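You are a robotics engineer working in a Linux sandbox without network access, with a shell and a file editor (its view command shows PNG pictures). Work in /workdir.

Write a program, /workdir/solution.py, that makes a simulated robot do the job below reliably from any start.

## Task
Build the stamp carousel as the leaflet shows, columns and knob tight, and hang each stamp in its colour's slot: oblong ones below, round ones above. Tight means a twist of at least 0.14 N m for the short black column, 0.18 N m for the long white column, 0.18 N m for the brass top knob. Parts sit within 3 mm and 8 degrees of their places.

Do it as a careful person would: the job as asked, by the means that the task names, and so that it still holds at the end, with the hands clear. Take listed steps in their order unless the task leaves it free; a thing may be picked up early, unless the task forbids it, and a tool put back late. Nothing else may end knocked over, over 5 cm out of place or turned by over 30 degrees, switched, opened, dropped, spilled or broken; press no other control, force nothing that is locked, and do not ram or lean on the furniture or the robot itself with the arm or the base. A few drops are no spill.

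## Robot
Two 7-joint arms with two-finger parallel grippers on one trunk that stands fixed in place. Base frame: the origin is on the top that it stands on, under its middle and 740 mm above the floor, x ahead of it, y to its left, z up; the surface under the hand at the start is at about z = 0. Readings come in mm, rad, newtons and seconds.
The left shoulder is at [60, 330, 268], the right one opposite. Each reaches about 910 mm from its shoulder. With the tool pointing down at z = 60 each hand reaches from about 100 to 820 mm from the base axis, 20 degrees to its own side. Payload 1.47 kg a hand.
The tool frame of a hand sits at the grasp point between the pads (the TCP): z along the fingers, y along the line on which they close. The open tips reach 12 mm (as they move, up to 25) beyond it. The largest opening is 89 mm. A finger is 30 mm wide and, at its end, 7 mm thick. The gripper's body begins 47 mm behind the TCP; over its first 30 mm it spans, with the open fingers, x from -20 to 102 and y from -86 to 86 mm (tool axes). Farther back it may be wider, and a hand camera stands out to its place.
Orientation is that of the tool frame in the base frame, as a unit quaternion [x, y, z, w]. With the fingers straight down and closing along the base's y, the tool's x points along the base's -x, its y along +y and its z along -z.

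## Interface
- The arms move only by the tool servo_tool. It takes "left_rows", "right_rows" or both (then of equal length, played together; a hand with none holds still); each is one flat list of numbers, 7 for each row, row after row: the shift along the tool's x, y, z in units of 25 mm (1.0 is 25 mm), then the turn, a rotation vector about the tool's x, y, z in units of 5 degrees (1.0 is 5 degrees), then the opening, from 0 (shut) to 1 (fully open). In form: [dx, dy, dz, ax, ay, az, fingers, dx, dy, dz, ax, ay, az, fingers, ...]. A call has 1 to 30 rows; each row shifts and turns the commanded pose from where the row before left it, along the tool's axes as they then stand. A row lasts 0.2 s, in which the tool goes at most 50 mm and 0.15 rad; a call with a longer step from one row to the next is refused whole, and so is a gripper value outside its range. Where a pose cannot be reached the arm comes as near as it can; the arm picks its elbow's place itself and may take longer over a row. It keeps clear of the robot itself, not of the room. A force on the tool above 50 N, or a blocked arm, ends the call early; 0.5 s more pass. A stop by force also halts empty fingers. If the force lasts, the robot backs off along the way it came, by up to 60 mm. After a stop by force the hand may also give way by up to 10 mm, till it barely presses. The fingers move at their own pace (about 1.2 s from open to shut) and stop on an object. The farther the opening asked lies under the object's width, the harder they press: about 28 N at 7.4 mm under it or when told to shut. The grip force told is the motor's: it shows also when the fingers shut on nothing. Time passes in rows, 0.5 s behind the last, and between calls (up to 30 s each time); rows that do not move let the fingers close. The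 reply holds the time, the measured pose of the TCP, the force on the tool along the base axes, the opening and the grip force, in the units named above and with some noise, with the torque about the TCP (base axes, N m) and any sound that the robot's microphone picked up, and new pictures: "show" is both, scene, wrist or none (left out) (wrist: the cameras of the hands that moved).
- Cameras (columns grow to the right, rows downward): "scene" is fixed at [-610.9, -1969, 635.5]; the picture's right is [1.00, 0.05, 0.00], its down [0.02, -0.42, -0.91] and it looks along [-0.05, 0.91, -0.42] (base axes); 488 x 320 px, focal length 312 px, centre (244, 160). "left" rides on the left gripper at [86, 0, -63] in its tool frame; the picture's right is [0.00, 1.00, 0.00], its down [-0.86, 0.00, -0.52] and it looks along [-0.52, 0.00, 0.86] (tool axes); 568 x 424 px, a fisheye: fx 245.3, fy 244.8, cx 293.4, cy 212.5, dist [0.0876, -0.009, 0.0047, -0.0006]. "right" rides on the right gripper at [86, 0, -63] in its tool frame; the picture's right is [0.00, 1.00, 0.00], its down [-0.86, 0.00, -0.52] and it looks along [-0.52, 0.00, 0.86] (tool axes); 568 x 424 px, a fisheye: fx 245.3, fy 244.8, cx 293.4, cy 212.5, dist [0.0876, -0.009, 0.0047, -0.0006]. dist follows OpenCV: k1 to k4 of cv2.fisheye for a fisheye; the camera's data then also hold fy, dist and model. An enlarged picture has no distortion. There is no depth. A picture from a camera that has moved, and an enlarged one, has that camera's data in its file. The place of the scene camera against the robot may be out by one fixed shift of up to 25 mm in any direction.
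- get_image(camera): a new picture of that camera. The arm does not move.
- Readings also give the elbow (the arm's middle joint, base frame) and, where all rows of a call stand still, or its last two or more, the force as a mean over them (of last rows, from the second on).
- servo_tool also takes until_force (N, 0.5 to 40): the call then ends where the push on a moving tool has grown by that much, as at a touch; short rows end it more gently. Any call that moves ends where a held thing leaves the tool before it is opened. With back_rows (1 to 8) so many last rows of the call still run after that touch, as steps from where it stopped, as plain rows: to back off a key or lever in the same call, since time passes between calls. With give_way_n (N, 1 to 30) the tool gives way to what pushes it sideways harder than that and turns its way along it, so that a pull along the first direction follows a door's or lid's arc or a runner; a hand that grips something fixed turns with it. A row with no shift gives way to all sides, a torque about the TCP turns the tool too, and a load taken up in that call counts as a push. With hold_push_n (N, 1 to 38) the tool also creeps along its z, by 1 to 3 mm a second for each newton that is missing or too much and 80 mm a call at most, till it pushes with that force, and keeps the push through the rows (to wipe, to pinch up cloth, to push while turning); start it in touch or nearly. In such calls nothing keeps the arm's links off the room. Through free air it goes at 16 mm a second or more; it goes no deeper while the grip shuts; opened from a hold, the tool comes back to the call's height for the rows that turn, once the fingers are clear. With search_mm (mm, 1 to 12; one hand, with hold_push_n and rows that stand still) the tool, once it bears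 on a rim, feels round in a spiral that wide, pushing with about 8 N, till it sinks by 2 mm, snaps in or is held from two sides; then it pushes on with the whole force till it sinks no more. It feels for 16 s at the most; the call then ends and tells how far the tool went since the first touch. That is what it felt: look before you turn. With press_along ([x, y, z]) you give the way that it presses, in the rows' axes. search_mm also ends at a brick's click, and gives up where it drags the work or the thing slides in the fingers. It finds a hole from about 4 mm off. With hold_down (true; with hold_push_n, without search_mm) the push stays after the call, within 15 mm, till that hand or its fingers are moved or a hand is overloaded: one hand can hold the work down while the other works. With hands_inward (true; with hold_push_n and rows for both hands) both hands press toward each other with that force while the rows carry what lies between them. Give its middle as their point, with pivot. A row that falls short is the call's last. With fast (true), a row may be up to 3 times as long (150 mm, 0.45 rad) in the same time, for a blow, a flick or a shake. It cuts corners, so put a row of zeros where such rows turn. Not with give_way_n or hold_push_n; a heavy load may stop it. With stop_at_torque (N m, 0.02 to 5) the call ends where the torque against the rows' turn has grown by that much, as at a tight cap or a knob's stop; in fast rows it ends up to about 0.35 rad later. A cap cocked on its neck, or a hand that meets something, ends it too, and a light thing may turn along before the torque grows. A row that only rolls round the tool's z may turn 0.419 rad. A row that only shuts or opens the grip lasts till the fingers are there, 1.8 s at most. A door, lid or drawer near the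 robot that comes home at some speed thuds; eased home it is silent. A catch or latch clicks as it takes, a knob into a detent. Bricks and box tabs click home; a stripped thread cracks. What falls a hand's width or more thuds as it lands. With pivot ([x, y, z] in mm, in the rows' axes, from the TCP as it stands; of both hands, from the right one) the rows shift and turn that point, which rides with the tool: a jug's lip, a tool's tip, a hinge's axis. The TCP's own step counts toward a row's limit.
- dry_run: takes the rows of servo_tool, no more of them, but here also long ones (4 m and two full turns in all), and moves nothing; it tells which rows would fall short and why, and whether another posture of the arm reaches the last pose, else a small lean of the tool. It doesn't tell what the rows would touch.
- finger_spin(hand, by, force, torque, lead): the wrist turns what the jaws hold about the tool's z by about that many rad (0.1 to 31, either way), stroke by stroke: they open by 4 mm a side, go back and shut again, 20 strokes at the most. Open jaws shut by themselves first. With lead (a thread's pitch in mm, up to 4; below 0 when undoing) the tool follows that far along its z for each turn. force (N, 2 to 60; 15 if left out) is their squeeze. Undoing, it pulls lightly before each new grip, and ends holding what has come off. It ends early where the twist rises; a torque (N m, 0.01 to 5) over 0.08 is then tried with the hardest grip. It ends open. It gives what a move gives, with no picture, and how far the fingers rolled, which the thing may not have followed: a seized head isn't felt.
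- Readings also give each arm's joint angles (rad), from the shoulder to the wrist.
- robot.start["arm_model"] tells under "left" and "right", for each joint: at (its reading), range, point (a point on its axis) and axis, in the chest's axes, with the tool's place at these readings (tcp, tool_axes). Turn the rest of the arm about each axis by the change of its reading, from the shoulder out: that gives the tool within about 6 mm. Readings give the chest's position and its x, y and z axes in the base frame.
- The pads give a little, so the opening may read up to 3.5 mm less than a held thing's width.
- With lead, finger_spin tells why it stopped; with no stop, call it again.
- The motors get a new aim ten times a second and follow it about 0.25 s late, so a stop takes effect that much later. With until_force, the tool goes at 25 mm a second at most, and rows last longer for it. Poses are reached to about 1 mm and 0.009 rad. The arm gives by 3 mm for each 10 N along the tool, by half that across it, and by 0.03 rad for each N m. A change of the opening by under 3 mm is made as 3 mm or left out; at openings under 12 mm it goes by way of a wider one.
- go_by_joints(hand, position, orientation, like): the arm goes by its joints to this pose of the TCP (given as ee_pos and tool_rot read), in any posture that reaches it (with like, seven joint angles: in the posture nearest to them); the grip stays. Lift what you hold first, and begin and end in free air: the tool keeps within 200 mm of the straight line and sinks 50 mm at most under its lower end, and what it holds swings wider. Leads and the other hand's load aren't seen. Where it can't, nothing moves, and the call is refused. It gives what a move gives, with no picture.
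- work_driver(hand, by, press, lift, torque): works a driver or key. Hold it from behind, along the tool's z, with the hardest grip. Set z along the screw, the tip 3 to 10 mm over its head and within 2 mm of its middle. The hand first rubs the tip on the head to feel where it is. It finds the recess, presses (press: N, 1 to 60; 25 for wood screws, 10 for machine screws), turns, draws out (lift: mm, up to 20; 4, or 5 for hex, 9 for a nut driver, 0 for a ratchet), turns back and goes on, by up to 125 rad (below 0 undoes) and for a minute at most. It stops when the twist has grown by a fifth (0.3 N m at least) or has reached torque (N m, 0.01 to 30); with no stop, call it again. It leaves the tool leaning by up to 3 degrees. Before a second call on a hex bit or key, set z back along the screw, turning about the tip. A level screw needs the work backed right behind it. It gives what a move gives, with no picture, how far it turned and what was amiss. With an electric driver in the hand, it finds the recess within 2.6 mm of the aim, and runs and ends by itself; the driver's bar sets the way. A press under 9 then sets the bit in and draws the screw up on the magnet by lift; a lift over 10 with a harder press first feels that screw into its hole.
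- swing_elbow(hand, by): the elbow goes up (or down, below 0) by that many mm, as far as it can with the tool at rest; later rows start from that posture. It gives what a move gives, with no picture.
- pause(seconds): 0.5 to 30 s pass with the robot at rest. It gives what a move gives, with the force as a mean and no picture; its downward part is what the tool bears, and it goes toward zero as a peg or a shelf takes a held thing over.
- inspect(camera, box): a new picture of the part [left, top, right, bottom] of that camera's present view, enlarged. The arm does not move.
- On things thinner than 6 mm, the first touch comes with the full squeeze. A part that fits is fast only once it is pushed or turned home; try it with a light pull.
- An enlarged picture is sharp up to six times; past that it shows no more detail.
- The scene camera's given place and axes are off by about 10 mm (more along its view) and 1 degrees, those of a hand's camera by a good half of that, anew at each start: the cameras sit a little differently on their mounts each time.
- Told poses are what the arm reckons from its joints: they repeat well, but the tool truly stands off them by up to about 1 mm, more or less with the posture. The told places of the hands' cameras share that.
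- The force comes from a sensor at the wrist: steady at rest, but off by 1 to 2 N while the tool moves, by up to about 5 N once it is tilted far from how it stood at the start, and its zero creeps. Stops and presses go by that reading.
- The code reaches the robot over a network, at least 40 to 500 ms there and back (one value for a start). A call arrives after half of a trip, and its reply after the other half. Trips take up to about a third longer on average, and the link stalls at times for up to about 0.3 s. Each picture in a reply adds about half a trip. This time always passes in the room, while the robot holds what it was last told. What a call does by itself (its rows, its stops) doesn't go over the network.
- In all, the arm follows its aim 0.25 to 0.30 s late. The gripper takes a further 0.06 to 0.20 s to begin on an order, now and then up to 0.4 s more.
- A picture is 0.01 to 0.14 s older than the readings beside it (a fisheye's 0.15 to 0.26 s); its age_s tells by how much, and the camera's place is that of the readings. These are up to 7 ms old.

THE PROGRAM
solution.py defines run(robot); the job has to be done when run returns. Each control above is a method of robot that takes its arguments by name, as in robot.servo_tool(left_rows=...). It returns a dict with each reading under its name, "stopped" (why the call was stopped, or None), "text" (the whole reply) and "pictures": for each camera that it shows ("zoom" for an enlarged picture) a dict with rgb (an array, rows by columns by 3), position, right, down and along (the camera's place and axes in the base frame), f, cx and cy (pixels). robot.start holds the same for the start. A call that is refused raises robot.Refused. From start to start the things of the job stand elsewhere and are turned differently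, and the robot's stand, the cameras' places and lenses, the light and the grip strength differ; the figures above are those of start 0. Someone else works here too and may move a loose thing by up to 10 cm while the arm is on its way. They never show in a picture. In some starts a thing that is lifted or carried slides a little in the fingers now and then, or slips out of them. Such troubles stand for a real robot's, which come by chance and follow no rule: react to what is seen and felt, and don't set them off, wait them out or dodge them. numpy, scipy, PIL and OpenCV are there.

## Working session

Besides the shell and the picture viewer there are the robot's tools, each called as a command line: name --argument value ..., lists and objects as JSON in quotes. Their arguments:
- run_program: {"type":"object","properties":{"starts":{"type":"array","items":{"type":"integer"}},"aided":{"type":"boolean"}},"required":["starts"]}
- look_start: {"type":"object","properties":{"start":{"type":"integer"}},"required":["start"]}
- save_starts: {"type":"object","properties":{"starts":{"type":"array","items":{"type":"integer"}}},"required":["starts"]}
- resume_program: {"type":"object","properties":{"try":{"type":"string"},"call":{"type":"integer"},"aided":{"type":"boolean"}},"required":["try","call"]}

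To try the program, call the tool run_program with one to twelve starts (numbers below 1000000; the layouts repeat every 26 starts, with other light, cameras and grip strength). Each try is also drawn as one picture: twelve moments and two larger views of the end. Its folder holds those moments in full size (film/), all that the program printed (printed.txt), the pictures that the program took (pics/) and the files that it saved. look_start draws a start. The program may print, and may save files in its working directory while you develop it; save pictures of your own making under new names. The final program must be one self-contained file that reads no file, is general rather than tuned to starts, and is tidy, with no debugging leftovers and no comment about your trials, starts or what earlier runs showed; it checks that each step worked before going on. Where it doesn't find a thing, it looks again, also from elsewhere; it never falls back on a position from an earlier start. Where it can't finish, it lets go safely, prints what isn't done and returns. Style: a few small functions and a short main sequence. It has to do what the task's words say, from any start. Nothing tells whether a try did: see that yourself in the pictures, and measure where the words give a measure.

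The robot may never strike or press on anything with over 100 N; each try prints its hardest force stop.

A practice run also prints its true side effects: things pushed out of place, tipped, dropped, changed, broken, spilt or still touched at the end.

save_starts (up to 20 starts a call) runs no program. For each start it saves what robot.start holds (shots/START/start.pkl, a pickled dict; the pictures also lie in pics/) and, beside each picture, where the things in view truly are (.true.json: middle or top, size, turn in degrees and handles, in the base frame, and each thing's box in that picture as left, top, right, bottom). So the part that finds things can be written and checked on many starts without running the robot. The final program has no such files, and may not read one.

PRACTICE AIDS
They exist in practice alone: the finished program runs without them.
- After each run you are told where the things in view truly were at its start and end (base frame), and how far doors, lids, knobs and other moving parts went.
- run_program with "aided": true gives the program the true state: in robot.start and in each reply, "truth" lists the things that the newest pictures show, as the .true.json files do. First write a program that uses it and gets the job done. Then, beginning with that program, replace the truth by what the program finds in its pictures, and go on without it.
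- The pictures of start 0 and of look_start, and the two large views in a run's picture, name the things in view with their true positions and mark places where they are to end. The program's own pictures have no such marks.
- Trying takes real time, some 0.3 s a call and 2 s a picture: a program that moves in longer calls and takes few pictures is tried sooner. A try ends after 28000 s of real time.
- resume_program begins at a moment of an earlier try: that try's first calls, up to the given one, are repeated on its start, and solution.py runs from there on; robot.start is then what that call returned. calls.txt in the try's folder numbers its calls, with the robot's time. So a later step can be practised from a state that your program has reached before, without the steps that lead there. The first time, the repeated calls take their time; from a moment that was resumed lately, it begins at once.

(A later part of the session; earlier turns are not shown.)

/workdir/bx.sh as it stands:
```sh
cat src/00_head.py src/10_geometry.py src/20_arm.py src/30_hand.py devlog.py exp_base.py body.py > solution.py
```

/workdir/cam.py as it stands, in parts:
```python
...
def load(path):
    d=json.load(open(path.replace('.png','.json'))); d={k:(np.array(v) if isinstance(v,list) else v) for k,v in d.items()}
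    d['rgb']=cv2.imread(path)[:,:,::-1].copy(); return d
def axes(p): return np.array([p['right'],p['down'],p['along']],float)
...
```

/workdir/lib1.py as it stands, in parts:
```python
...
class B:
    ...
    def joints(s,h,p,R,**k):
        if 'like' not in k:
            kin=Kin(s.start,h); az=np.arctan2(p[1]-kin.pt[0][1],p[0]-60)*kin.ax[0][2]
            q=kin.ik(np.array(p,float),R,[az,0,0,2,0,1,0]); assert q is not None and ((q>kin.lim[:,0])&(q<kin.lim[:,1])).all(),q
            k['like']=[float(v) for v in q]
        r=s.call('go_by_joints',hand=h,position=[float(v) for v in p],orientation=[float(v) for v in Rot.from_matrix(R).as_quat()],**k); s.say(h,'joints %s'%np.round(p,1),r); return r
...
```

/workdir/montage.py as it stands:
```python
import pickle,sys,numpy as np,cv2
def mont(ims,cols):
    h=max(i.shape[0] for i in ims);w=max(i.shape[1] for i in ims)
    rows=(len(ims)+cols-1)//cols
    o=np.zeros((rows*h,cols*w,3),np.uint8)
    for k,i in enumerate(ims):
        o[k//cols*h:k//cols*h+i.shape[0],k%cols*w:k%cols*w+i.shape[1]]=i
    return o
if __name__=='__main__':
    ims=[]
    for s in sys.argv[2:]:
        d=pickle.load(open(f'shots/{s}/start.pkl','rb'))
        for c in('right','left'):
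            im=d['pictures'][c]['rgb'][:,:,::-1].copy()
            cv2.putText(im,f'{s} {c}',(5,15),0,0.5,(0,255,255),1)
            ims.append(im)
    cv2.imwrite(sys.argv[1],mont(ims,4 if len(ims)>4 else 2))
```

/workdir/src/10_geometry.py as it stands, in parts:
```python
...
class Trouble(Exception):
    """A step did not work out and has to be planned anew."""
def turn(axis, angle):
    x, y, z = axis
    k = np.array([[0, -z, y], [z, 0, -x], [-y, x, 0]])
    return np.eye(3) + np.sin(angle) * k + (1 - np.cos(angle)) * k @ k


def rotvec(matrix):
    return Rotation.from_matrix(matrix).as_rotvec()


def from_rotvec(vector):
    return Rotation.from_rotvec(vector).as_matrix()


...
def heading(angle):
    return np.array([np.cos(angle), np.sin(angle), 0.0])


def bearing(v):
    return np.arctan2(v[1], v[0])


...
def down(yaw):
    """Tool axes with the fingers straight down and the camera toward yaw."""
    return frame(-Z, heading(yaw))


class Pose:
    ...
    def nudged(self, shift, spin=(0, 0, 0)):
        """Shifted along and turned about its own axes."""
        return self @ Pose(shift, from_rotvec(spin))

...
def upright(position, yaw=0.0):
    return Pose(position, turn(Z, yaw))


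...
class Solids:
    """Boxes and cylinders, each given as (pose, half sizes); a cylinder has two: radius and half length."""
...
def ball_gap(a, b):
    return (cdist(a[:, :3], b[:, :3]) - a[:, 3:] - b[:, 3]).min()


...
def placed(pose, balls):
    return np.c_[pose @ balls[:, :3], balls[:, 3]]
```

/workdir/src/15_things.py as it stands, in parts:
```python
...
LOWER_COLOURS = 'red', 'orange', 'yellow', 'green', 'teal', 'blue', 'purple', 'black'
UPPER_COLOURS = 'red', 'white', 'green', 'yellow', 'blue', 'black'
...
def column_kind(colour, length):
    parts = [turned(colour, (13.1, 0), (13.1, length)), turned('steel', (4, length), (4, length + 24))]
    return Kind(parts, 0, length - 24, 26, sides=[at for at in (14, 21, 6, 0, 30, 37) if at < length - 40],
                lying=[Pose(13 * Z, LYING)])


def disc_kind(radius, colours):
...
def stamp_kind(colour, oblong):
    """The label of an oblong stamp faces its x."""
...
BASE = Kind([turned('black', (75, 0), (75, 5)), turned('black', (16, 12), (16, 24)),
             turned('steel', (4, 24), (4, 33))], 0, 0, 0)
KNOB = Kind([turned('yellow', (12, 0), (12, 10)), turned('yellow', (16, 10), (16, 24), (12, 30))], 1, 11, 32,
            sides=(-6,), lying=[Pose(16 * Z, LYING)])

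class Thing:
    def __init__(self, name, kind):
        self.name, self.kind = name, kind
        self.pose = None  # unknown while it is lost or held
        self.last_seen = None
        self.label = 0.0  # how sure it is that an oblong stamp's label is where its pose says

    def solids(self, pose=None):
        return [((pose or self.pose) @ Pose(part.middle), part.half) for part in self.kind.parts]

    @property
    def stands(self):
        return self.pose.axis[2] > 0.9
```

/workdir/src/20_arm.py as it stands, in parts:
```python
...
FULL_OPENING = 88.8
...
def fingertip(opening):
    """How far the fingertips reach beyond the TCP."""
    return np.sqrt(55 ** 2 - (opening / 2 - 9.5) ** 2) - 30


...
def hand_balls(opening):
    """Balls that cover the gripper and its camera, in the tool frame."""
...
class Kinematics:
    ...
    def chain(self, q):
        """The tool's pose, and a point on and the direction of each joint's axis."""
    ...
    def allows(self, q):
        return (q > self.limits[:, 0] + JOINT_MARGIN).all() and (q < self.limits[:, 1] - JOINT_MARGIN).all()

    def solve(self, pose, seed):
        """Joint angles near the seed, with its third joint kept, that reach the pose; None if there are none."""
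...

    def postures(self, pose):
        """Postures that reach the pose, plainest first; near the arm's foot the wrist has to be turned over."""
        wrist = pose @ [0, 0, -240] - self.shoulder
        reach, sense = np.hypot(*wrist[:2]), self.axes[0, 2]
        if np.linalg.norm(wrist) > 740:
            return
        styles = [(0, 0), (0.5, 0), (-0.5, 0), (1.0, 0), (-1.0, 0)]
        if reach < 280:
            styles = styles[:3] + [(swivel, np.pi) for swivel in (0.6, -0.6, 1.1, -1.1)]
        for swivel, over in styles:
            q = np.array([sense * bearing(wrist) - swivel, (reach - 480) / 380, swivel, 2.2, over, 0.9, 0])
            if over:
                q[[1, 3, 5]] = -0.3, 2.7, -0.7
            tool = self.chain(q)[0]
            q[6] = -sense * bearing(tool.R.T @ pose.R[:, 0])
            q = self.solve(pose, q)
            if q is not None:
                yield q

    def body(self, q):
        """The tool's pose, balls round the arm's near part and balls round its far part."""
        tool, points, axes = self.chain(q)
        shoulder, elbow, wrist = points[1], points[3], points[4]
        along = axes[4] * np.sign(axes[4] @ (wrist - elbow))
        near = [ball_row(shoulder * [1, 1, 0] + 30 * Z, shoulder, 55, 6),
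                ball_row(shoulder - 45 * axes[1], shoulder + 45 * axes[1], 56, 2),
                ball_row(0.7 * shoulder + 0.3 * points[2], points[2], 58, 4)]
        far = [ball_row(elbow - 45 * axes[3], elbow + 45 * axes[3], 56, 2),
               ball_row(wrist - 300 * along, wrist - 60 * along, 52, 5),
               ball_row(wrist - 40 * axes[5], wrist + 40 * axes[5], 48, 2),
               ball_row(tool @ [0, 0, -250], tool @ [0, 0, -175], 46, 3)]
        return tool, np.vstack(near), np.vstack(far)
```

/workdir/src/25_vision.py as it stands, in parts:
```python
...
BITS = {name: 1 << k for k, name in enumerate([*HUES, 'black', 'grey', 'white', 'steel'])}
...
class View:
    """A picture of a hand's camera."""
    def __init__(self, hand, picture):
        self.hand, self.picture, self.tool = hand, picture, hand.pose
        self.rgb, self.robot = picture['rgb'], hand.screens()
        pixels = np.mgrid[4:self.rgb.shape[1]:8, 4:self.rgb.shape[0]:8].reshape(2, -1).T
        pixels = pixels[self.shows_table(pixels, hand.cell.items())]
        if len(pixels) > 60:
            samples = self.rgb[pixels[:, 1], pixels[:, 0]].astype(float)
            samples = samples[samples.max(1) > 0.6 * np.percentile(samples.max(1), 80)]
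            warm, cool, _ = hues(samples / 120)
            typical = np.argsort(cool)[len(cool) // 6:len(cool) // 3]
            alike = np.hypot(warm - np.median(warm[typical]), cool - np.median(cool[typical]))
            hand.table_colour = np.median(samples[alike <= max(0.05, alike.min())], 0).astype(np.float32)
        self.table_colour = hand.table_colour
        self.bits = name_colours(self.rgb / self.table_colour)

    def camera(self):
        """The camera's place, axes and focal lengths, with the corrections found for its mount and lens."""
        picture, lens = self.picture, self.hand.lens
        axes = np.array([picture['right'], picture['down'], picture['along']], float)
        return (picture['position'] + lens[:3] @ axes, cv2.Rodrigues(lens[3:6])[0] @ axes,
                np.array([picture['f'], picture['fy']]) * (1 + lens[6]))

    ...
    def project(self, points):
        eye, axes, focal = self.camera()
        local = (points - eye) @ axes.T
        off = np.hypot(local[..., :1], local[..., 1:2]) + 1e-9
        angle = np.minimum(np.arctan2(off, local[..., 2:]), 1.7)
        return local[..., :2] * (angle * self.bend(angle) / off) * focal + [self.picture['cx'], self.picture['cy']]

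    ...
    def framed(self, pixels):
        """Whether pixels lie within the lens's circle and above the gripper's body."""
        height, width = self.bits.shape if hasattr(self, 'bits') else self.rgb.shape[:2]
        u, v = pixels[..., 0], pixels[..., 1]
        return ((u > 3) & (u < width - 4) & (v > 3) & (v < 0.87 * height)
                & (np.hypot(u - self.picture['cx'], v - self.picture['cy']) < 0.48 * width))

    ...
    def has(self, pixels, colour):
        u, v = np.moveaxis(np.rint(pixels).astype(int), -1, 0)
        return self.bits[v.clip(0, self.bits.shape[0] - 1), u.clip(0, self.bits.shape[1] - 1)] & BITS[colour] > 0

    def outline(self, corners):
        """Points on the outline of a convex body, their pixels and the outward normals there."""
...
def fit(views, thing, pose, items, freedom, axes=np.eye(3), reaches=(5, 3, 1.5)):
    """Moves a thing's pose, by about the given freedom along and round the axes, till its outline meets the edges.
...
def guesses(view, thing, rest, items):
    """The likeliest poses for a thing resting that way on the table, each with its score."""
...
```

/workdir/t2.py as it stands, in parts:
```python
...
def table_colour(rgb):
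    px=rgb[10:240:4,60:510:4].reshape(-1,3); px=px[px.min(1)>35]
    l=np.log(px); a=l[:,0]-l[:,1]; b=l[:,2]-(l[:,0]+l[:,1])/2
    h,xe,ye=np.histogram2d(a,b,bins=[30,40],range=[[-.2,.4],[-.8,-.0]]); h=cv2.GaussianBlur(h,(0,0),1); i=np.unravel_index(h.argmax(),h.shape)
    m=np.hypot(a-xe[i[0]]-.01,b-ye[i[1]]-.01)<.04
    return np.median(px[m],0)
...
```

```bash
cd /workdir && python3 - <<'EOF'
import re
s=open('src/20_arm.py').read()
old=s[s.index('    def postures(self, pose):'):s.index('    def body(self, q):')]
new='''    def postures(self, pose):
        """Postures that reach the pose, the one with the elbow straight above first."""
        wrist = pose @ [0, 0, -240] - self.shoulder
        reach, sense = np.hypot(*wrist[:2]), self.axes[0, 2]
        for swivel in (0, 0.5, -0.5, 1.0, -1.0) if 170 < reach and np.linalg.norm(wrist) < 740 else ():
            q = np.array([sense * bearing(wrist) - swivel, (reach - 480) / 380, swivel, 2.2, 0, 0.9, 0])
            q[6] = -sense * bearing(self.chain(q)[0].R.T @ pose.R[:, 0])
            q = self.solve(pose, q)
            if q is not None:
                yield q

'''
s=s.replace(old,new); open('src/20_arm.py','w').write(s)

s=open('src/25_vision.py').read()
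s=s.replace("height, width = self.bits.shape if hasattr(self, 'bits') else self.rgb.shape[:2]","height, width = self.rgb.shape[:2]")
s=s.replace("return (picture['position'] + lens[:3] @ axes, cv2","return (picture['position'] - self.hand.bias + lens[:3] @ axes, cv2")
s=s.replace("self.hand, self.picture, self.tool = hand, picture, hand.pose","self.hand, self.picture = hand, picture")
open('src/25_vision.py','w').write(s)
EOF
cat > src/30_hand.py <<'EOF'
# ---------------------------------------------------------------- the hands

SWEEP = np.array([600, 600, 350, 450, 250, 300, 110])  # mm that a hand may travel for a radian of each joint
STILL = np.zeros(3), np.zeros(3)


class Hand:
    """One arm with its gripper and camera."""

    def __init__(self, cell, name):
        self.cell, self.name = cell, name
        self.arm = Kinematics(cell.reply['arm_model'][name], np.array(cell.reply['chest position']))
        self.side = np.sign(self.arm.shoulder[1])
        self.bias = np.zeros(3)  # by which this arm's readings differ from the first one's
        self.lens = np.zeros(7)  # the camera's shift and turn on its mount, and the error of its focal length
        self.table_colour = np.float32([150, 140, 115])
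        self.aim, self.opening = self.pose, self.width
        self.load, self.hold = None, None  # the thing held, and its pose in the tool frame
        self.rest = None  # the posture in which it waits

    def read(self, what):
        return np.array(self.cell.reply[f'{self.name}_{what}'], float)

    @property
    def pose(self):
        return Pose(self.read('ee_pos') - self.bias, Rotation.from_quat(self.read('tool_rot')).as_matrix())

    @property
    def q(self):
        return self.read('joint angles')

    @property
    def width(self):
        return float(self.read('grip_width'))

    @property
    def other(self):
        return next(hand for hand in self.cell.hands if hand is not self)

    def end_balls(self):
        balls = hand_balls(round(self.width))
        return np.vstack([balls, placed(self.hold, self.load.kind.balls)]) if self.load else balls

    def balls(self, q=None):
        tool, near, far = self.arm.body(self.q if q is None else q)
        return np.vstack([near, far, placed(tool, self.end_balls())])

    def screens(self):
        """The parts of the robot that may stand in this hand's pictures, as solids."""
        tool, half, tip = self.pose, self.width / 2, fingertip(self.width)
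        fingers = [(tool.nudged([0, side * (half + out), tip - back]), size) for side in (1, -1)
                   for out, back, size in [(4, 5, (16, 4, 6)), (7.5, 30, (16, 7.5, 21)), (14, 62, (18, 28, 14))]]
        balls = np.vstack([self.arm.body(self.q)[1], self.other.balls()])
        return fingers + [(Pose(ball[:3]), (ball[3], ball[3])) for ball in balls if ball[3] > 12]

    def look(self):
        self.cell.call('pause', seconds=0.5)
        return View(self, self.cell.call('get_image', camera=self.name)['pictures'][self.name])

    def gap(self, q, solids, end, rival):
        """The room that a posture leaves to the solids, the arm itself and the balls round the other arm."""
        tool, near, far = self.arm.body(q)
        end = placed(tool, end)
        every = np.vstack([near[6:], far, end])
        return min(solids.gap(every).min(), ball_gap(end, near), ball_gap(far[-5:], near) + 30, ball_gap(every, rival))

    def reach(self, poses, solids, end, margin, rival=None):
        """A posture at the first pose from which the others can be gone through with that margin, or None."""
        if any(solids.gap(placed(pose, end)).min() < margin for pose in poses[::-1]):
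            return None
        rival = self.other.balls(self.other.rest) if rival is None else rival
        for first in self.arm.postures(poses[0]):
            q = first
            for pose in poses:
                before, q = q, self.arm.solve(pose, q)
                if q is None or np.abs(q - before).max() > 2 or self.gap(q, solids, end, rival) < margin:
                    break
            else:
                return first
        return None

    def route(self, goal):
        """Postures that lead to the goal by straight moves of the joints."""
        solids, end, rival, start = self.cell.solids(), self.end_balls(), self.other.balls(), self.q
        slack = [min(18, self.gap(q, solids, end, rival) - 1.5) for q in (start, goal)]
        nodes = []
        for share in (0, 0.5, 1):
            q = start + share * (goal - start)
            nodes += [q + lift * np.array([0, -1, 0, 0, 0, np.cos(q[4]), 0]) for lift in (0.15, 0.4)]
            facing = bearing(self.arm.chain(q)[0].p - self.arm.shoulder)
            nodes += [self.arm.folded(facing, roll) for roll in {start[6], goal[6], q[6]}]
        nodes = [start, goal] + [q for q in nodes if self.arm.allows(q) and self.gap(q, solids, end, rival) > 18]

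        @lru_cache(None)
        def free(i, j):
            count = int(np.abs(nodes[j] - nodes[i]) @ SWEEP / 25) + 3
            way, steps = np.linspace(nodes[i], nodes[j], count), np.arange(count)
            tips = np.array([self.arm.chain(q)[0].p for q in way])
            if tips[:, 2].min() < min(tips[0, 2], tips[-1, 2]) - 35:
                return False
            need = np.minimum(18, np.minimum((18 if i else slack[0]) + 2 * steps,
                                             (slack[1] if j == 1 else 18) + 2 * steps[::-1]))
            return all(self.gap(way[k], solids, end, rival) >= need[k] for k in sorted(steps[1:-1], key=lambda k: k % 5))

        def cost(path):
            return sum(np.abs(nodes[j] - nodes[i]).max() + 0.8 for i, j in zip(path, path[1:]))

        paths = [(0, *via, 1) for count in range(4) for via in permutations(range(2, len(nodes)), count)]
        for path in sorted(paths, key=cost):
            if all(free(i, j) for i, j in zip(path, path[1:])):
                return [nodes[k] for k in path[1:]]
        raise Trouble(f'there is no free way for the {self.name} arm')

    def swing(self, q, pose=None, splits=3):
        """Goes straight to a posture, in halves if need be."""
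        start, pose = self.q, pose or self.arm.chain(q)[0]
        strays = np.linalg.norm(self.arm.chain((start + q) / 2)[0].p - (self.pose.p + pose.p) / 2) > 120
        reply = None if strays else self.cell.call(
            'go_by_joints', hand=self.name, position=(pose.p + self.bias).tolist(), like=q.tolist(),
            orientation=Rotation.from_matrix(pose.R).as_quat().tolist())
        if reply:
            self.aim = self.pose if reply['stopped'] else pose
            self.feel()
            if reply['stopped']:
                raise Trouble(reply['stopped'])
        elif splits:
            self.swing((start + q) / 2, None, splits - 1)
            self.swing(q, pose, splits - 1)
        else:
            raise Trouble(f'the {self.name} arm finds no way')

    def travel(self, goal, pose=None):
        """Goes to a posture, and to the pose meant by it, round everything that is known."""
        *between, last = self.route(goal)
        for q in between:
            self.swing(q)
        self.swing(last, pose)

    def park(self):
        if np.abs(self.q - self.rest).max() > 0.3:
            self.travel(self.rest)

    def rows(self, rows, **options):
        """Plays rows of (shift in mm, turn in rad) along the tool's axes; tells whether they were cut short."""
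        flat = [float(v) for shift, spin in rows
                for v in (*np.divide(shift, 25), *np.degrees(spin) / 5, min(1, self.opening / FULL_OPENING))]
        reply = self.cell.call('servo_tool', **{self.name + '_rows': flat}, **options)
        for shift, spin in rows:
            self.aim = self.aim.nudged(shift, spin)
        short = not reply or bool(reply['stopped']) or 'out of reach' in reply['text']
        if short or options.keys() - {'until_force'}:
            self.aim = self.pose
        self.feel()
        return short

    def slide(self, target, speed=150, **options):
        """Moves the tool on a straight line; tells whether it was stopped on the way."""
        start = self.aim
        shift, spin = target.p - start.p, rotvec(start.R.T @ target.R)
        count = int(max(np.linalg.norm(shift) / (0.2 * speed), np.linalg.norm(spin) / 0.1)) + 1
        rows = [((start.R @ from_rotvec(spin * k / count)).T @ shift / count, spin / count) for k in range(count)]
        return any(self.rows(rows[k:k + 30], **options) for k in range(0, count, 30))

    def grip(self, opening):
        self.opening = opening
        self.rows([STILL])

    def feel(self):
        """Notices when the load has slipped out of the fingers."""
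        if self.load and self.width < 14:
            thing, self.load = self.load, None
            thing.last_seen = self.pose
            raise Trouble(f'the {thing.name} slipped out of the fingers')

    def let_go(self, opening):
        self.load.pose, self.load = self.pose @ self.hold, None
        self.grip(opening)


EOF
python3 - <<'EOF'
s=open('/workdir/src/20_arm.py').read()
s=s.replace('''    def body(self, q):''','''    def folded(self, facing, roll):
        """The posture with the hand drawn in and up toward that bearing, fingers down."""
        return np.array([self.axes[0, 2] * facing, -0.75, 0, 2.3, 0, 1.59, roll])

    def body(self, q):''')
open('/workdir/src/20_arm.py','w').write(s)
EOF
cat > src/40_cell.py <<'EOF'
# ---------------------------------------------------------------- the workplace

TABLE = np.array([428, 592])  # half sizes; the carousel's base is put out in its middle
MAST = [(Pose([-45, 0, 400], turn(Y, -0.1)), (48, 400)), (Pose([0, 0, 20]), (58, 22))]


def furniture(middle):
    """The table, the walls behind and to its left, the cabinet to its right and the leaflet's stand, as solids."""
    return [(Pose(middle + [0, 0, -515]), (2000, 2000, 500)),
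            (Pose(middle + [TABLE[0] + 500, 0, 0]), (500, 2000, 2000)),
            (Pose(middle + [0, TABLE[1] + 500, 0]), (2000, 500, 2000)),
            (Pose(middle + [450, -TABLE[1] - 500, 0]), (500, 500, 2000)),
            (Pose(middle + [216, -20, 0], turn(Y, 0.35)).nudged([40, 0, 142]), (40, 212, 142))]


class Cell:
    """The robot, and what it knows of the things round it."""

    def __init__(self, robot):
        self.robot, self.reply = robot, robot.start
        self.hands = [Hand(self, 'left'), Hand(self, 'right')]
        self.middle = None  # of the table
        self.base = Thing('base', BASE)
        self.things = [self.base, *job_list(self.base)]

    def call(self, control, **arguments):
        """The robot's reply, or None if it refuses."""
        try:
            reply = getattr(self.robot, control)(**arguments)
        except self.robot.Refused:
            return None
        if 'left_ee_pos' in reply:
            self.reply = reply
        return reply

    def fixed(self, *without):
        items = MAST + ([] if self.middle is None else furniture(self.middle))
        return items + [item for thing in self.things if thing.pose and thing not in without for item in thing.solids()]

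    def solids(self, *without):
        """What the arms have to keep clear of."""
        return Solids(self.fixed(*without))

    def items(self, *without):
        """What may block a camera's view."""
        return self.fixed(*without) + [item for hand in self.hands if hand.load not in (None, *without)
                                       for item in hand.load.solids(hand.pose @ hand.hold)]

    def on_table(self, points):
        if self.middle is None:
            return (np.abs(points[:, :2] - [250, 0]) < 350).all(1)
        return (np.abs(points - self.middle)[:, :2] < TABLE - 8).all(1)

    def holder(self, thing):
        return next((hand for hand in self.hands if hand.load is thing), None)

    def lost(self):
        return [thing for thing in self.things if not thing.pose and not self.holder(thing)]


EOF
python3 - <<'EOF'
s=open('/workdir/src/15_things.py').read()
old=s[s.index('class Thing:'):]
new='''class Thing:
    def __init__(self, name, kind, support=None, seat=None):
        self.name, self.kind = name, kind
        self.support, self.seat = support, seat  # what it belongs on, and its pose in that thing's frame
        self.pose, self.last_seen = None, None  # the pose is None while it is lost or held
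        self.seated = support is None
        self.label = 0.0  # how sure it is that an oblong stamp's label is where its pose says

    def solids(self, pose=None):
        return [((pose or self.pose) @ Pose(part.middle), part.half) for part in self.kind.parts]


def stamps_for(disc, oblong):
    return [Thing(f'{colour} {"oblong" if oblong else "round"} stamp', stamp_kind(colour, oblong), disc,
                  upright(disc.kind.hook * heading(angle) - 40 * Z, angle)) for colour, angle in disc.kind.slots.items()]


def job_list(base):
    """The things to be fitted, in the leaflet's order."""
    short = Thing('short black column', column_kind('black', 62), base, Pose(24 * Z))
    large = Thing('large disc', disc_kind(90, LOWER_COLOURS), base, Pose(86 * Z))
    long = Thing('long white column', column_kind('white', 74), large, Pose(16 * Z))
    small = Thing('small disc', disc_kind(65, UPPER_COLOURS), large, Pose(90 * Z))
    knob = Thing('brass knob', KNOB, small, Pose(16 * Z))
    return [short, large, long, *stamps_for(large, True), small, knob, *stamps_for(small, False)]


'''
s=s.replace(old,new); open('/workdir/src/15_things.py','w').write(s)
EOF
cat > lib.py <<'EOF'
import glob,pickle,json,time,os
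exec(''.join(open(f).read() for f in sorted(glob.glob('/workdir/src/*.py'))))
np.set_printoptions(precision=1, suppress=True, linewidth=200)
from montage import mont
class Dummy:
    class Refused(Exception): pass
    def __init__(s,start): s.start=start
def shot(n): return Cell(Dummy(pickle.load(open(f'/workdir/shots/{n}/start.pkl','rb'))))
def draw(view,things,scale=2):
    im=cv2.resize(view.rgb[:,:,::-1],None,fx=scale,fy=scale,interpolation=cv2.INTER_CUBIC)
    for t,pose in things:
        for part in t.kind.parts+t.kind.marks:
            _,px,_=view.outline(pose@part.corners)
            for u in px[view.framed(px)]: cv2.circle(im,tuple(np.rint((u+.5)*scale-.5).astype(int).tolist()),0 if scale<3 else 1,(255,0,255),-1)
    return im
PAL=dict(table=(150,140,110),steel=None,wood=(140,80,30),red=(255,0,0),orange=(255,140,0),yellow=(255,255,0),green=(0,170,0),teal=(0,220,220),blue=(0,0,255),purple=(170,0,220),grey=(120,150,190),white=(255,255,255),black=(0,0,0))
def labelmap(view):
    im=np.full(view.rgb.shape,90,np.uint8)
    for k,c in PAL.items():
        if c: im[view.bits&BITS[k]>0]=c[::-1]
    im[(view.bits&BITS['white']>0)&(view.bits&BITS['grey']>0)]=(240,210,190)
    return im
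EOF
cat > t3.py <<'EOF'
from lib import *
ON_TABLE=np.array([8,8,0,0,0,0.3])
for n in sorted(int(d) for d in os.listdir('shots') if d.isdigit()):
    c=shot(n); t0=time.time(); out=[]
    for h in c.hands:
        v=View(h,c.reply['pictures'][h.name])
        for s,p in guesses(v,c.base,Pose(),c.items()):
            p2,q=fit([v],c.base,p,c.items(),np.array([20,20,0,0,0,0]),reaches=(14,6,3))
            px=v.project(p2@(np.array([heading(a) for a in np.arange(24)*np.pi/12])*88)); fr=v.framed(px)
            out.append((round(q,2),round(s,2),h.name[0],p2.p[:2].round().tolist(),round(v.has(px,'table')[fr].mean(),2) if fr.any() else 0,int(fr.sum())))
    out.sort(reverse=True)
    print(n,'%.1fs'%(time.time()-t0),[h.table_colour.astype(int).tolist() for h in c.hands],str(out[:3]).replace('np.float64','').replace('(','').replace(')',''))
EOF
python3 t3.py 2>&1 | cut -c1-200
```

```text
0 0.2s [[125, 115, 93], [105, 97, 76]] [0.4, 1.0, 'r', [315.0, 177.0], 0.71, 24, 0.36, 1.0, 'l', [326.0, 162.0], 1.0, 24]
1 0.2s [[151, 144, 119], [157, 147, 123]] [0.88, 1.0, 'l', [319.0, 114.0], 1.0, 24, 0.55, 0.95, 'r', [312.0, 115.0], 1.0, 13]
2 0.2s [[128, 122, 104], [164, 159, 138]] [0.84, 1.0, 'r', [324.0, 111.0], 1.0, 17, 0.36, 1.0, 'l', [290.0, 105.0], 0.39, 18]
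3 0.2s [[127, 113, 86], [131, 126, 100]] [0.39, 1.0, 'r', [303.0, 112.0], 0.75, 16, 0.33, 1.0, 'l', [317.0, 102.0], 1.0, 24]
4 0.2s [[115, 111, 88], [138, 128, 103]] [0.33, 1.0, 'r', [322.0, 131.0], 0.79, 19, 0.27, 0.96, 'l', [328.0, 103.0], 0.87, 15]
5 0.1s [[146, 137, 110], [136, 126, 100]] [0.28, 0.84, 'l', [595.0, 117.0], 0.0, 24, 0.1, 0.78, 'r', [202.0, 152.0], 1.0, 12]
6 0.1s [[120, 114, 91], [132, 120, 93]] [0.74, 1.0, 'l', [314.0, 15.0], 0.92, 24, 0.42, 1.0, 'r', [333.0, 16.0], 0.88, 17]
7 0.2s [[146, 139, 116], [137, 135, 113]] [0.72, 1.0, 'l', [320.0, 15.0], 1.0, 24, 0.41, 1.0, 'r', [323.0, 27.0], 1.0, 18]
8 0.2s [[113, 110, 93], [126, 116, 95]] [0.85, 1.0, 'l', [311.0, 12.0], 1.0, 24, 0.84, 1.0, 'r', [322.0, 7.0], 1.0, 24]
9 0.2s [[101, 98, 85], [121, 117, 102]] [0.61, 1.0, 'l', [322.0, 108.0], 1.0, 24, 0.36, 0.98, 'r', [330.0, 118.0], 0.84, 19]
10 0.2s [[141, 133, 106], [130, 122, 99]] [0.39, 1.0, 'r', [314.0, 117.0], 0.75, 24, 0.34, 1.0, 'l', [321.0, 98.0], 0.71, 24]
11 0.1s [[127, 119, 95], [121, 112, 89]] [0.43, 0.96, 'l', [275.0, 154.0], 0.87, 15]
12 0.1s [[130, 125, 105], [152, 150, 126]] [0.31, 0.99, 'l', [320.0, 8.0], 0.88, 17]
13 0.2s [[160, 157, 134], [150, 142, 115]] [0.82, 0.95, 'l', [323.0, -89.0], 1.0, 14, 0.2, 0.76, 'r', [324.0, -166.0], 0.58, 24]
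14 0.1s [[150, 137, 107], [157, 149, 119]] [0.21, 1.0, 'l', [321.0, 2.0], 0.76, 21]
15 0.1s [[149, 143, 119], [130, 130, 112]] [0.83, 1.0, 'l', [325.0, 7.0], 1.0, 24, 0.33, 1.0, 'r', [326.0, 11.0], 1.0, 24]
16 0.2s [[132, 128, 105], [146, 142, 118]] [0.2, 0.96, 'l', [315.0, -5.0], 0.75, 16, 0.09, 0.78, 'r', [336.0, 14.0], 1.0, 12]
17 0.2s [[125, 120, 98], [137, 129, 104]] [0.66, 1.0, 'r', [319.0, 110.0], 1.0, 16, 0.54, 1.0, 'l', [329.0, 104.0], 1.0, 16]
18 0.1s [[142, 137, 114], [147, 139, 114]] [0.82, 1.0, 'l', [313.0, 165.0], 1.0, 24, 0.46, 1.0, 'r', [325.0, 163.0], 1.0, 20]
19 0.2s [[144, 132, 101], [121, 112, 86]] [0.7, 1.0, 'l', [324.0, 69.0], 1.0, 24, 0.36, 1.0, 'r', [328.0, 80.0], 0.67, 18]
20 0.2s [[134, 121, 96], [130, 117, 95]] [0.52, 1.0, 'l', [324.0, 119.0], 1.0, 24, 0.43, 1.0, 'r', [316.0, 108.0], 1.0, 21]
21 0.2s [[120, 122, 107], [150, 144, 125]] [0.53, 1.0, 'r', [268.0, 165.0], 1.0, 24, 0.41, 0.96, 'l', [280.0, 151.0], 0.88, 16]
22 0.1s [[133, 129, 103], [127, 122, 98]] [0.42, 0.96, 'l', [274.0, 54.0], 0.88, 16]
23 0.1s [[161, 144, 112], [168, 161, 131]] [0.36, 1.0, 'r', [329.0, 112.0], 0.79, 24, 0.33, 0.96, 'l', [320.0, 114.0], 0.94, 17]
24 0.1s [[126, 126, 108], [118, 117, 99]] [0.58, 0.96, 'l', [308.0, -99.0], 0.94, 16, 0.24, 0.74, 'r', [471.0, -342.0], 0.62, 24]
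25 0.1s [[146, 143, 120], [158, 155, 129]] [0.44, 1.0, 'l', [294.0, 109.0], 1.0, 19, 0.33, 1.0, 'r', [323.0, 125.0], 0.94, 18]
26 0.1s [[157, 143, 109], [180, 166, 128]] [0.5, 1.0, 'l', [320.0, 151.0], 0.96, 24]
27 0.2s [[131, 126, 105], [135, 132, 110]] [0.82, 0.98, 'r', [328.0, 111.0], 1.0, 24, 0.24, 0.98, 'l', [321.0, 95.0], 0.68, 19]
28 0.2s [[163, 154, 130], [174, 162, 137]] [0.81, 0.98, 'l', [315.0, 113.0], 1.0, 19, 0.73, 1.0, 'r', [315.0, 108.0], 1.0, 24]
29 0.2s [[111, 111, 96], [131, 134, 118]] [0.35, 1.0, 'l', [330.0, 100.0], 0.62, 24, 0.35, 0.98, 'r', [323.0, 129.0], 0.81, 16]
30 0.2s [[137, 127, 104], [128, 119, 101]] [0.4, 1.0, 'l', [301.0, 96.0], 0.88, 24, 0.38, 1.0, 'r', [322.0, 122.0], 1.0, 17]
31 0.1s [[129, 121, 95], [102, 95, 74]] []
32 0.1s [[133, 124, 101], [136, 133, 111]] [0.88, 1.0, 'l', [320.0, 10.0], 0.96, 24, 0.68, 1.0, 'r', [325.0, 12.0], 0.92, 24]
33 0.1s [[163, 156, 128], [148, 142, 116]] [0.89, 1.0, 'l', [307.0, 12.0], 1.0, 24]
34 0.1s [[156, 147, 116], [140, 131, 102]] [0.38, 1.0, 'r', [310.0, 16.0], 0.65, 23, 0.27, 1.0, 'l', [320.0, 12.0], 0.67, 24]
35 0.1s [[133, 130, 108], [111, 110, 93]] [0.47, 1.0, 'l', [312.0, 115.0], 1.0, 18, 0.33, 0.98, 'r', [323.0, 128.0], 0.82, 17]
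36 0.1s [[130, 117, 93], [122, 119, 98]] [0.64, 0.99, 'l', [325.0, 115.0], 0.93, 15, 0.34, 1.0, 'r', [324.0, 122.0], 0.83, 18]
37 0.1s [[157, 149, 126], [145, 144, 123]] [0.77, 0.99, 'l', [275.0, 167.0], 1.0, 24]
38 0.1s [[127, 122, 100], [115, 111, 88]] [0.46, 1.0, 'r', [326.0, 15.0], 0.83, 24, 0.31, 0.96, 'l', [321.0, 21.0], 0.82, 17]
39 0.2s [[131, 120, 98], [126, 120, 100]] [0.28, 0.9, 'r', [455.0, -336.0], 0.17, 24, 0.16, 0.79, 'l', [347.0, -106.0], 1.0, 14]
40 0.2s [[153, 144, 119], [163, 152, 122]] [0.57, 0.98, 'r', [322.0, 5.0], 1.0, 18, 0.47, 1.0, 'l', [314.0, 6.0], 1.0, 21]
41 0.1s [[136, 123, 100], [132, 120, 100]] [0.56, 0.99, 'r', [323.0, 10.0], 1.0, 24, 0.32, 1.0, 'l', [331.0, 3.0], 0.62, 24]
42 0.1s [[145, 139, 113], [156, 149, 121]] [0.39, 0.92, 'r', [328.0, 10.0], 1.0, 13, 0.36, 1.0, 'l', [324.0, 10.0], 1.0, 18]
43 0.2s [[102, 98, 77], [109, 114, 96]] [0.33, 0.84, 'l', [327.0, 102.0], 1.0, 11, 0.31, 1.0, 'r', [302.0, 137.0], 0.62, 24]
44 0.1s [[121, 115, 94], [127, 118, 95]] [0.87, 0.98, 'l', [325.0, 168.0], 0.96, 24, 0.44, 1.0, 'r', [326.0, 157.0], 1.0, 19]
45 0.2s [[118, 118, 102], [164, 153, 131]] [0.85, 1.0, 'r', [314.0, 65.0], 1.0, 24, 0.34, 0.96, 'l', [332.0, 57.0], 0.93, 14]
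46 0.2s [[129, 129, 109], [132, 128, 105]] [0.64, 0.98, 'l', [312.0, 115.0], 1.0, 18, 0.58, 1.0, 'r', [313.0, 112.0], 0.76, 17]
47 0.1s [[135, 121, 94], [115, 105, 81]] [0.78, 0.9, 'r', [269.0, 165.0], 1.0, 12]
48 0.1s [[162, 158, 139], [168, 160, 135]] [0.38, 0.98, 'l', [285.0, 42.0], 1.0, 24, 0.35, 1.0, 'r', [282.0, 71.0], 0.62, 24]
49 0.1s [[137, 131, 105], [135, 126, 97]] [0.31, 0.98, 'l', [328.0, 121.0], 0.94, 17]
50 0.1s [[119, 115, 101], [107, 100, 86]] [0.4, 0.98, 'l', [326.0, -97.0], 0.88, 16, 0.14, 0.76, 'r', [519.0, -311.0], 0.29, 24]
51 0.2s [[137, 126, 100], [141, 128, 100]] [0.38, 1.0, 'r', [339.0, 119.0], 0.58, 24, 0.36, 1.0, 'l', [327.0, 114.0], 1.0, 24]
57 0.2s [[134, 129, 106], [125, 116, 94]] [0.35, 0.95, 'l', [189.0, 160.0], 1.0, 14]
64 0.1s [[136, 126, 98], [124, 115, 90]] [0.68, 1.0, 'l', [320.0, 9.0], 1.0, 24, 0.11, 0.6, 'r', [358.0, -3.0], 1.0, 13]
65 0.1s [[133, 129, 102], [126, 115, 86]] [0.56, 0.96, 'l', [317.0, -94.0], 1.0, 15, 0.21, 0.61, 'r', [-99.0, -337.0], 0.38, 13]
76 0.1s [[136, 121, 93], [156, 141, 110]] [0.47, 0.96, 'r', [294.0, -100.0], 0.44, 16, 0.36, 0.96, 'l', [335.0, -93.0], 1.0, 14]
83 0.1s [[141, 137, 116], [155, 144, 120]] []
90 0.1s [[126, 119, 101], [125, 120, 101]] [0.78, 1.0, 'l', [322.0, 15.0], 1.0, 24, 0.73, 1.0, 'r', [325.0, 19.0], 0.76, 17]
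91 0.1s [[139, 127, 102], [114, 113, 95]] [0.4, 1.0, 'l', [321.0, -94.0], 0.94, 17, 0.26, 0.82, 'r', [330.0, -149.0], 0.54, 24]
102 0.1s [[116, 105, 83], [121, 115, 91]] [0.35, 0.98, 'l', [326.0, -88.0], 1.0, 18, 0.25, 0.87, 'r', [291.0, -108.0], 0.5, 14]
109 0.1s [[118, 114, 96], [134, 128, 108]] []
116 0.1s [[120, 116, 100], [128, 122, 102]] [0.89, 0.97, 'l', [315.0, 11.0], 1.0, 17, 0.4, 1.0, 'r', [329.0, 16.0], 0.94, 17]
117 0.1s [[101, 96, 77], [113, 105, 85]] [0.74, 1.0, 'l', [315.0, -95.0], 1.0, 24, 0.29, 0.55, 'r', [-91.0, -321.0], 0.46, 13]
128 0.1s [[126, 119, 101], [137, 129, 110]] [0.53, 0.9, 'r', [308.0, -89.0], 0.73, 15, 0.41, 0.96, 'l', [327.0, -87.0], 1.0, 16]
135 0.1s [[145, 139, 115], [159, 146, 118]] [0.45, 0.96, 'l', [181.0, 160.0], 1.0, 16]
161 0.2s [[118, 115, 93], [87, 82, 63]] [0.24, 0.76, 'r', [196.0, 177.0], 0.91, 11, 0.12, 0.79, 'l', [203.0, 154.0], 0.85, 13]
```

```bash
cd /workdir && cat > t3b.py <<'EOF'
from lib import *
ims=[]
for n in (31,83,109,161,39,5):
    c=shot(n)
    for h in c.hands:
        v=View(h,c.reply['pictures'][h.name]); ims.append(v.rgb[:,:,::-1].copy())
cv2.imwrite('v/a.png',cv2.resize(mont(ims,4),None,fx=.7,fy=.7,interpolation=cv2.INTER_AREA))
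EOF
python3 t3b.py
```

```text
(no output)
```

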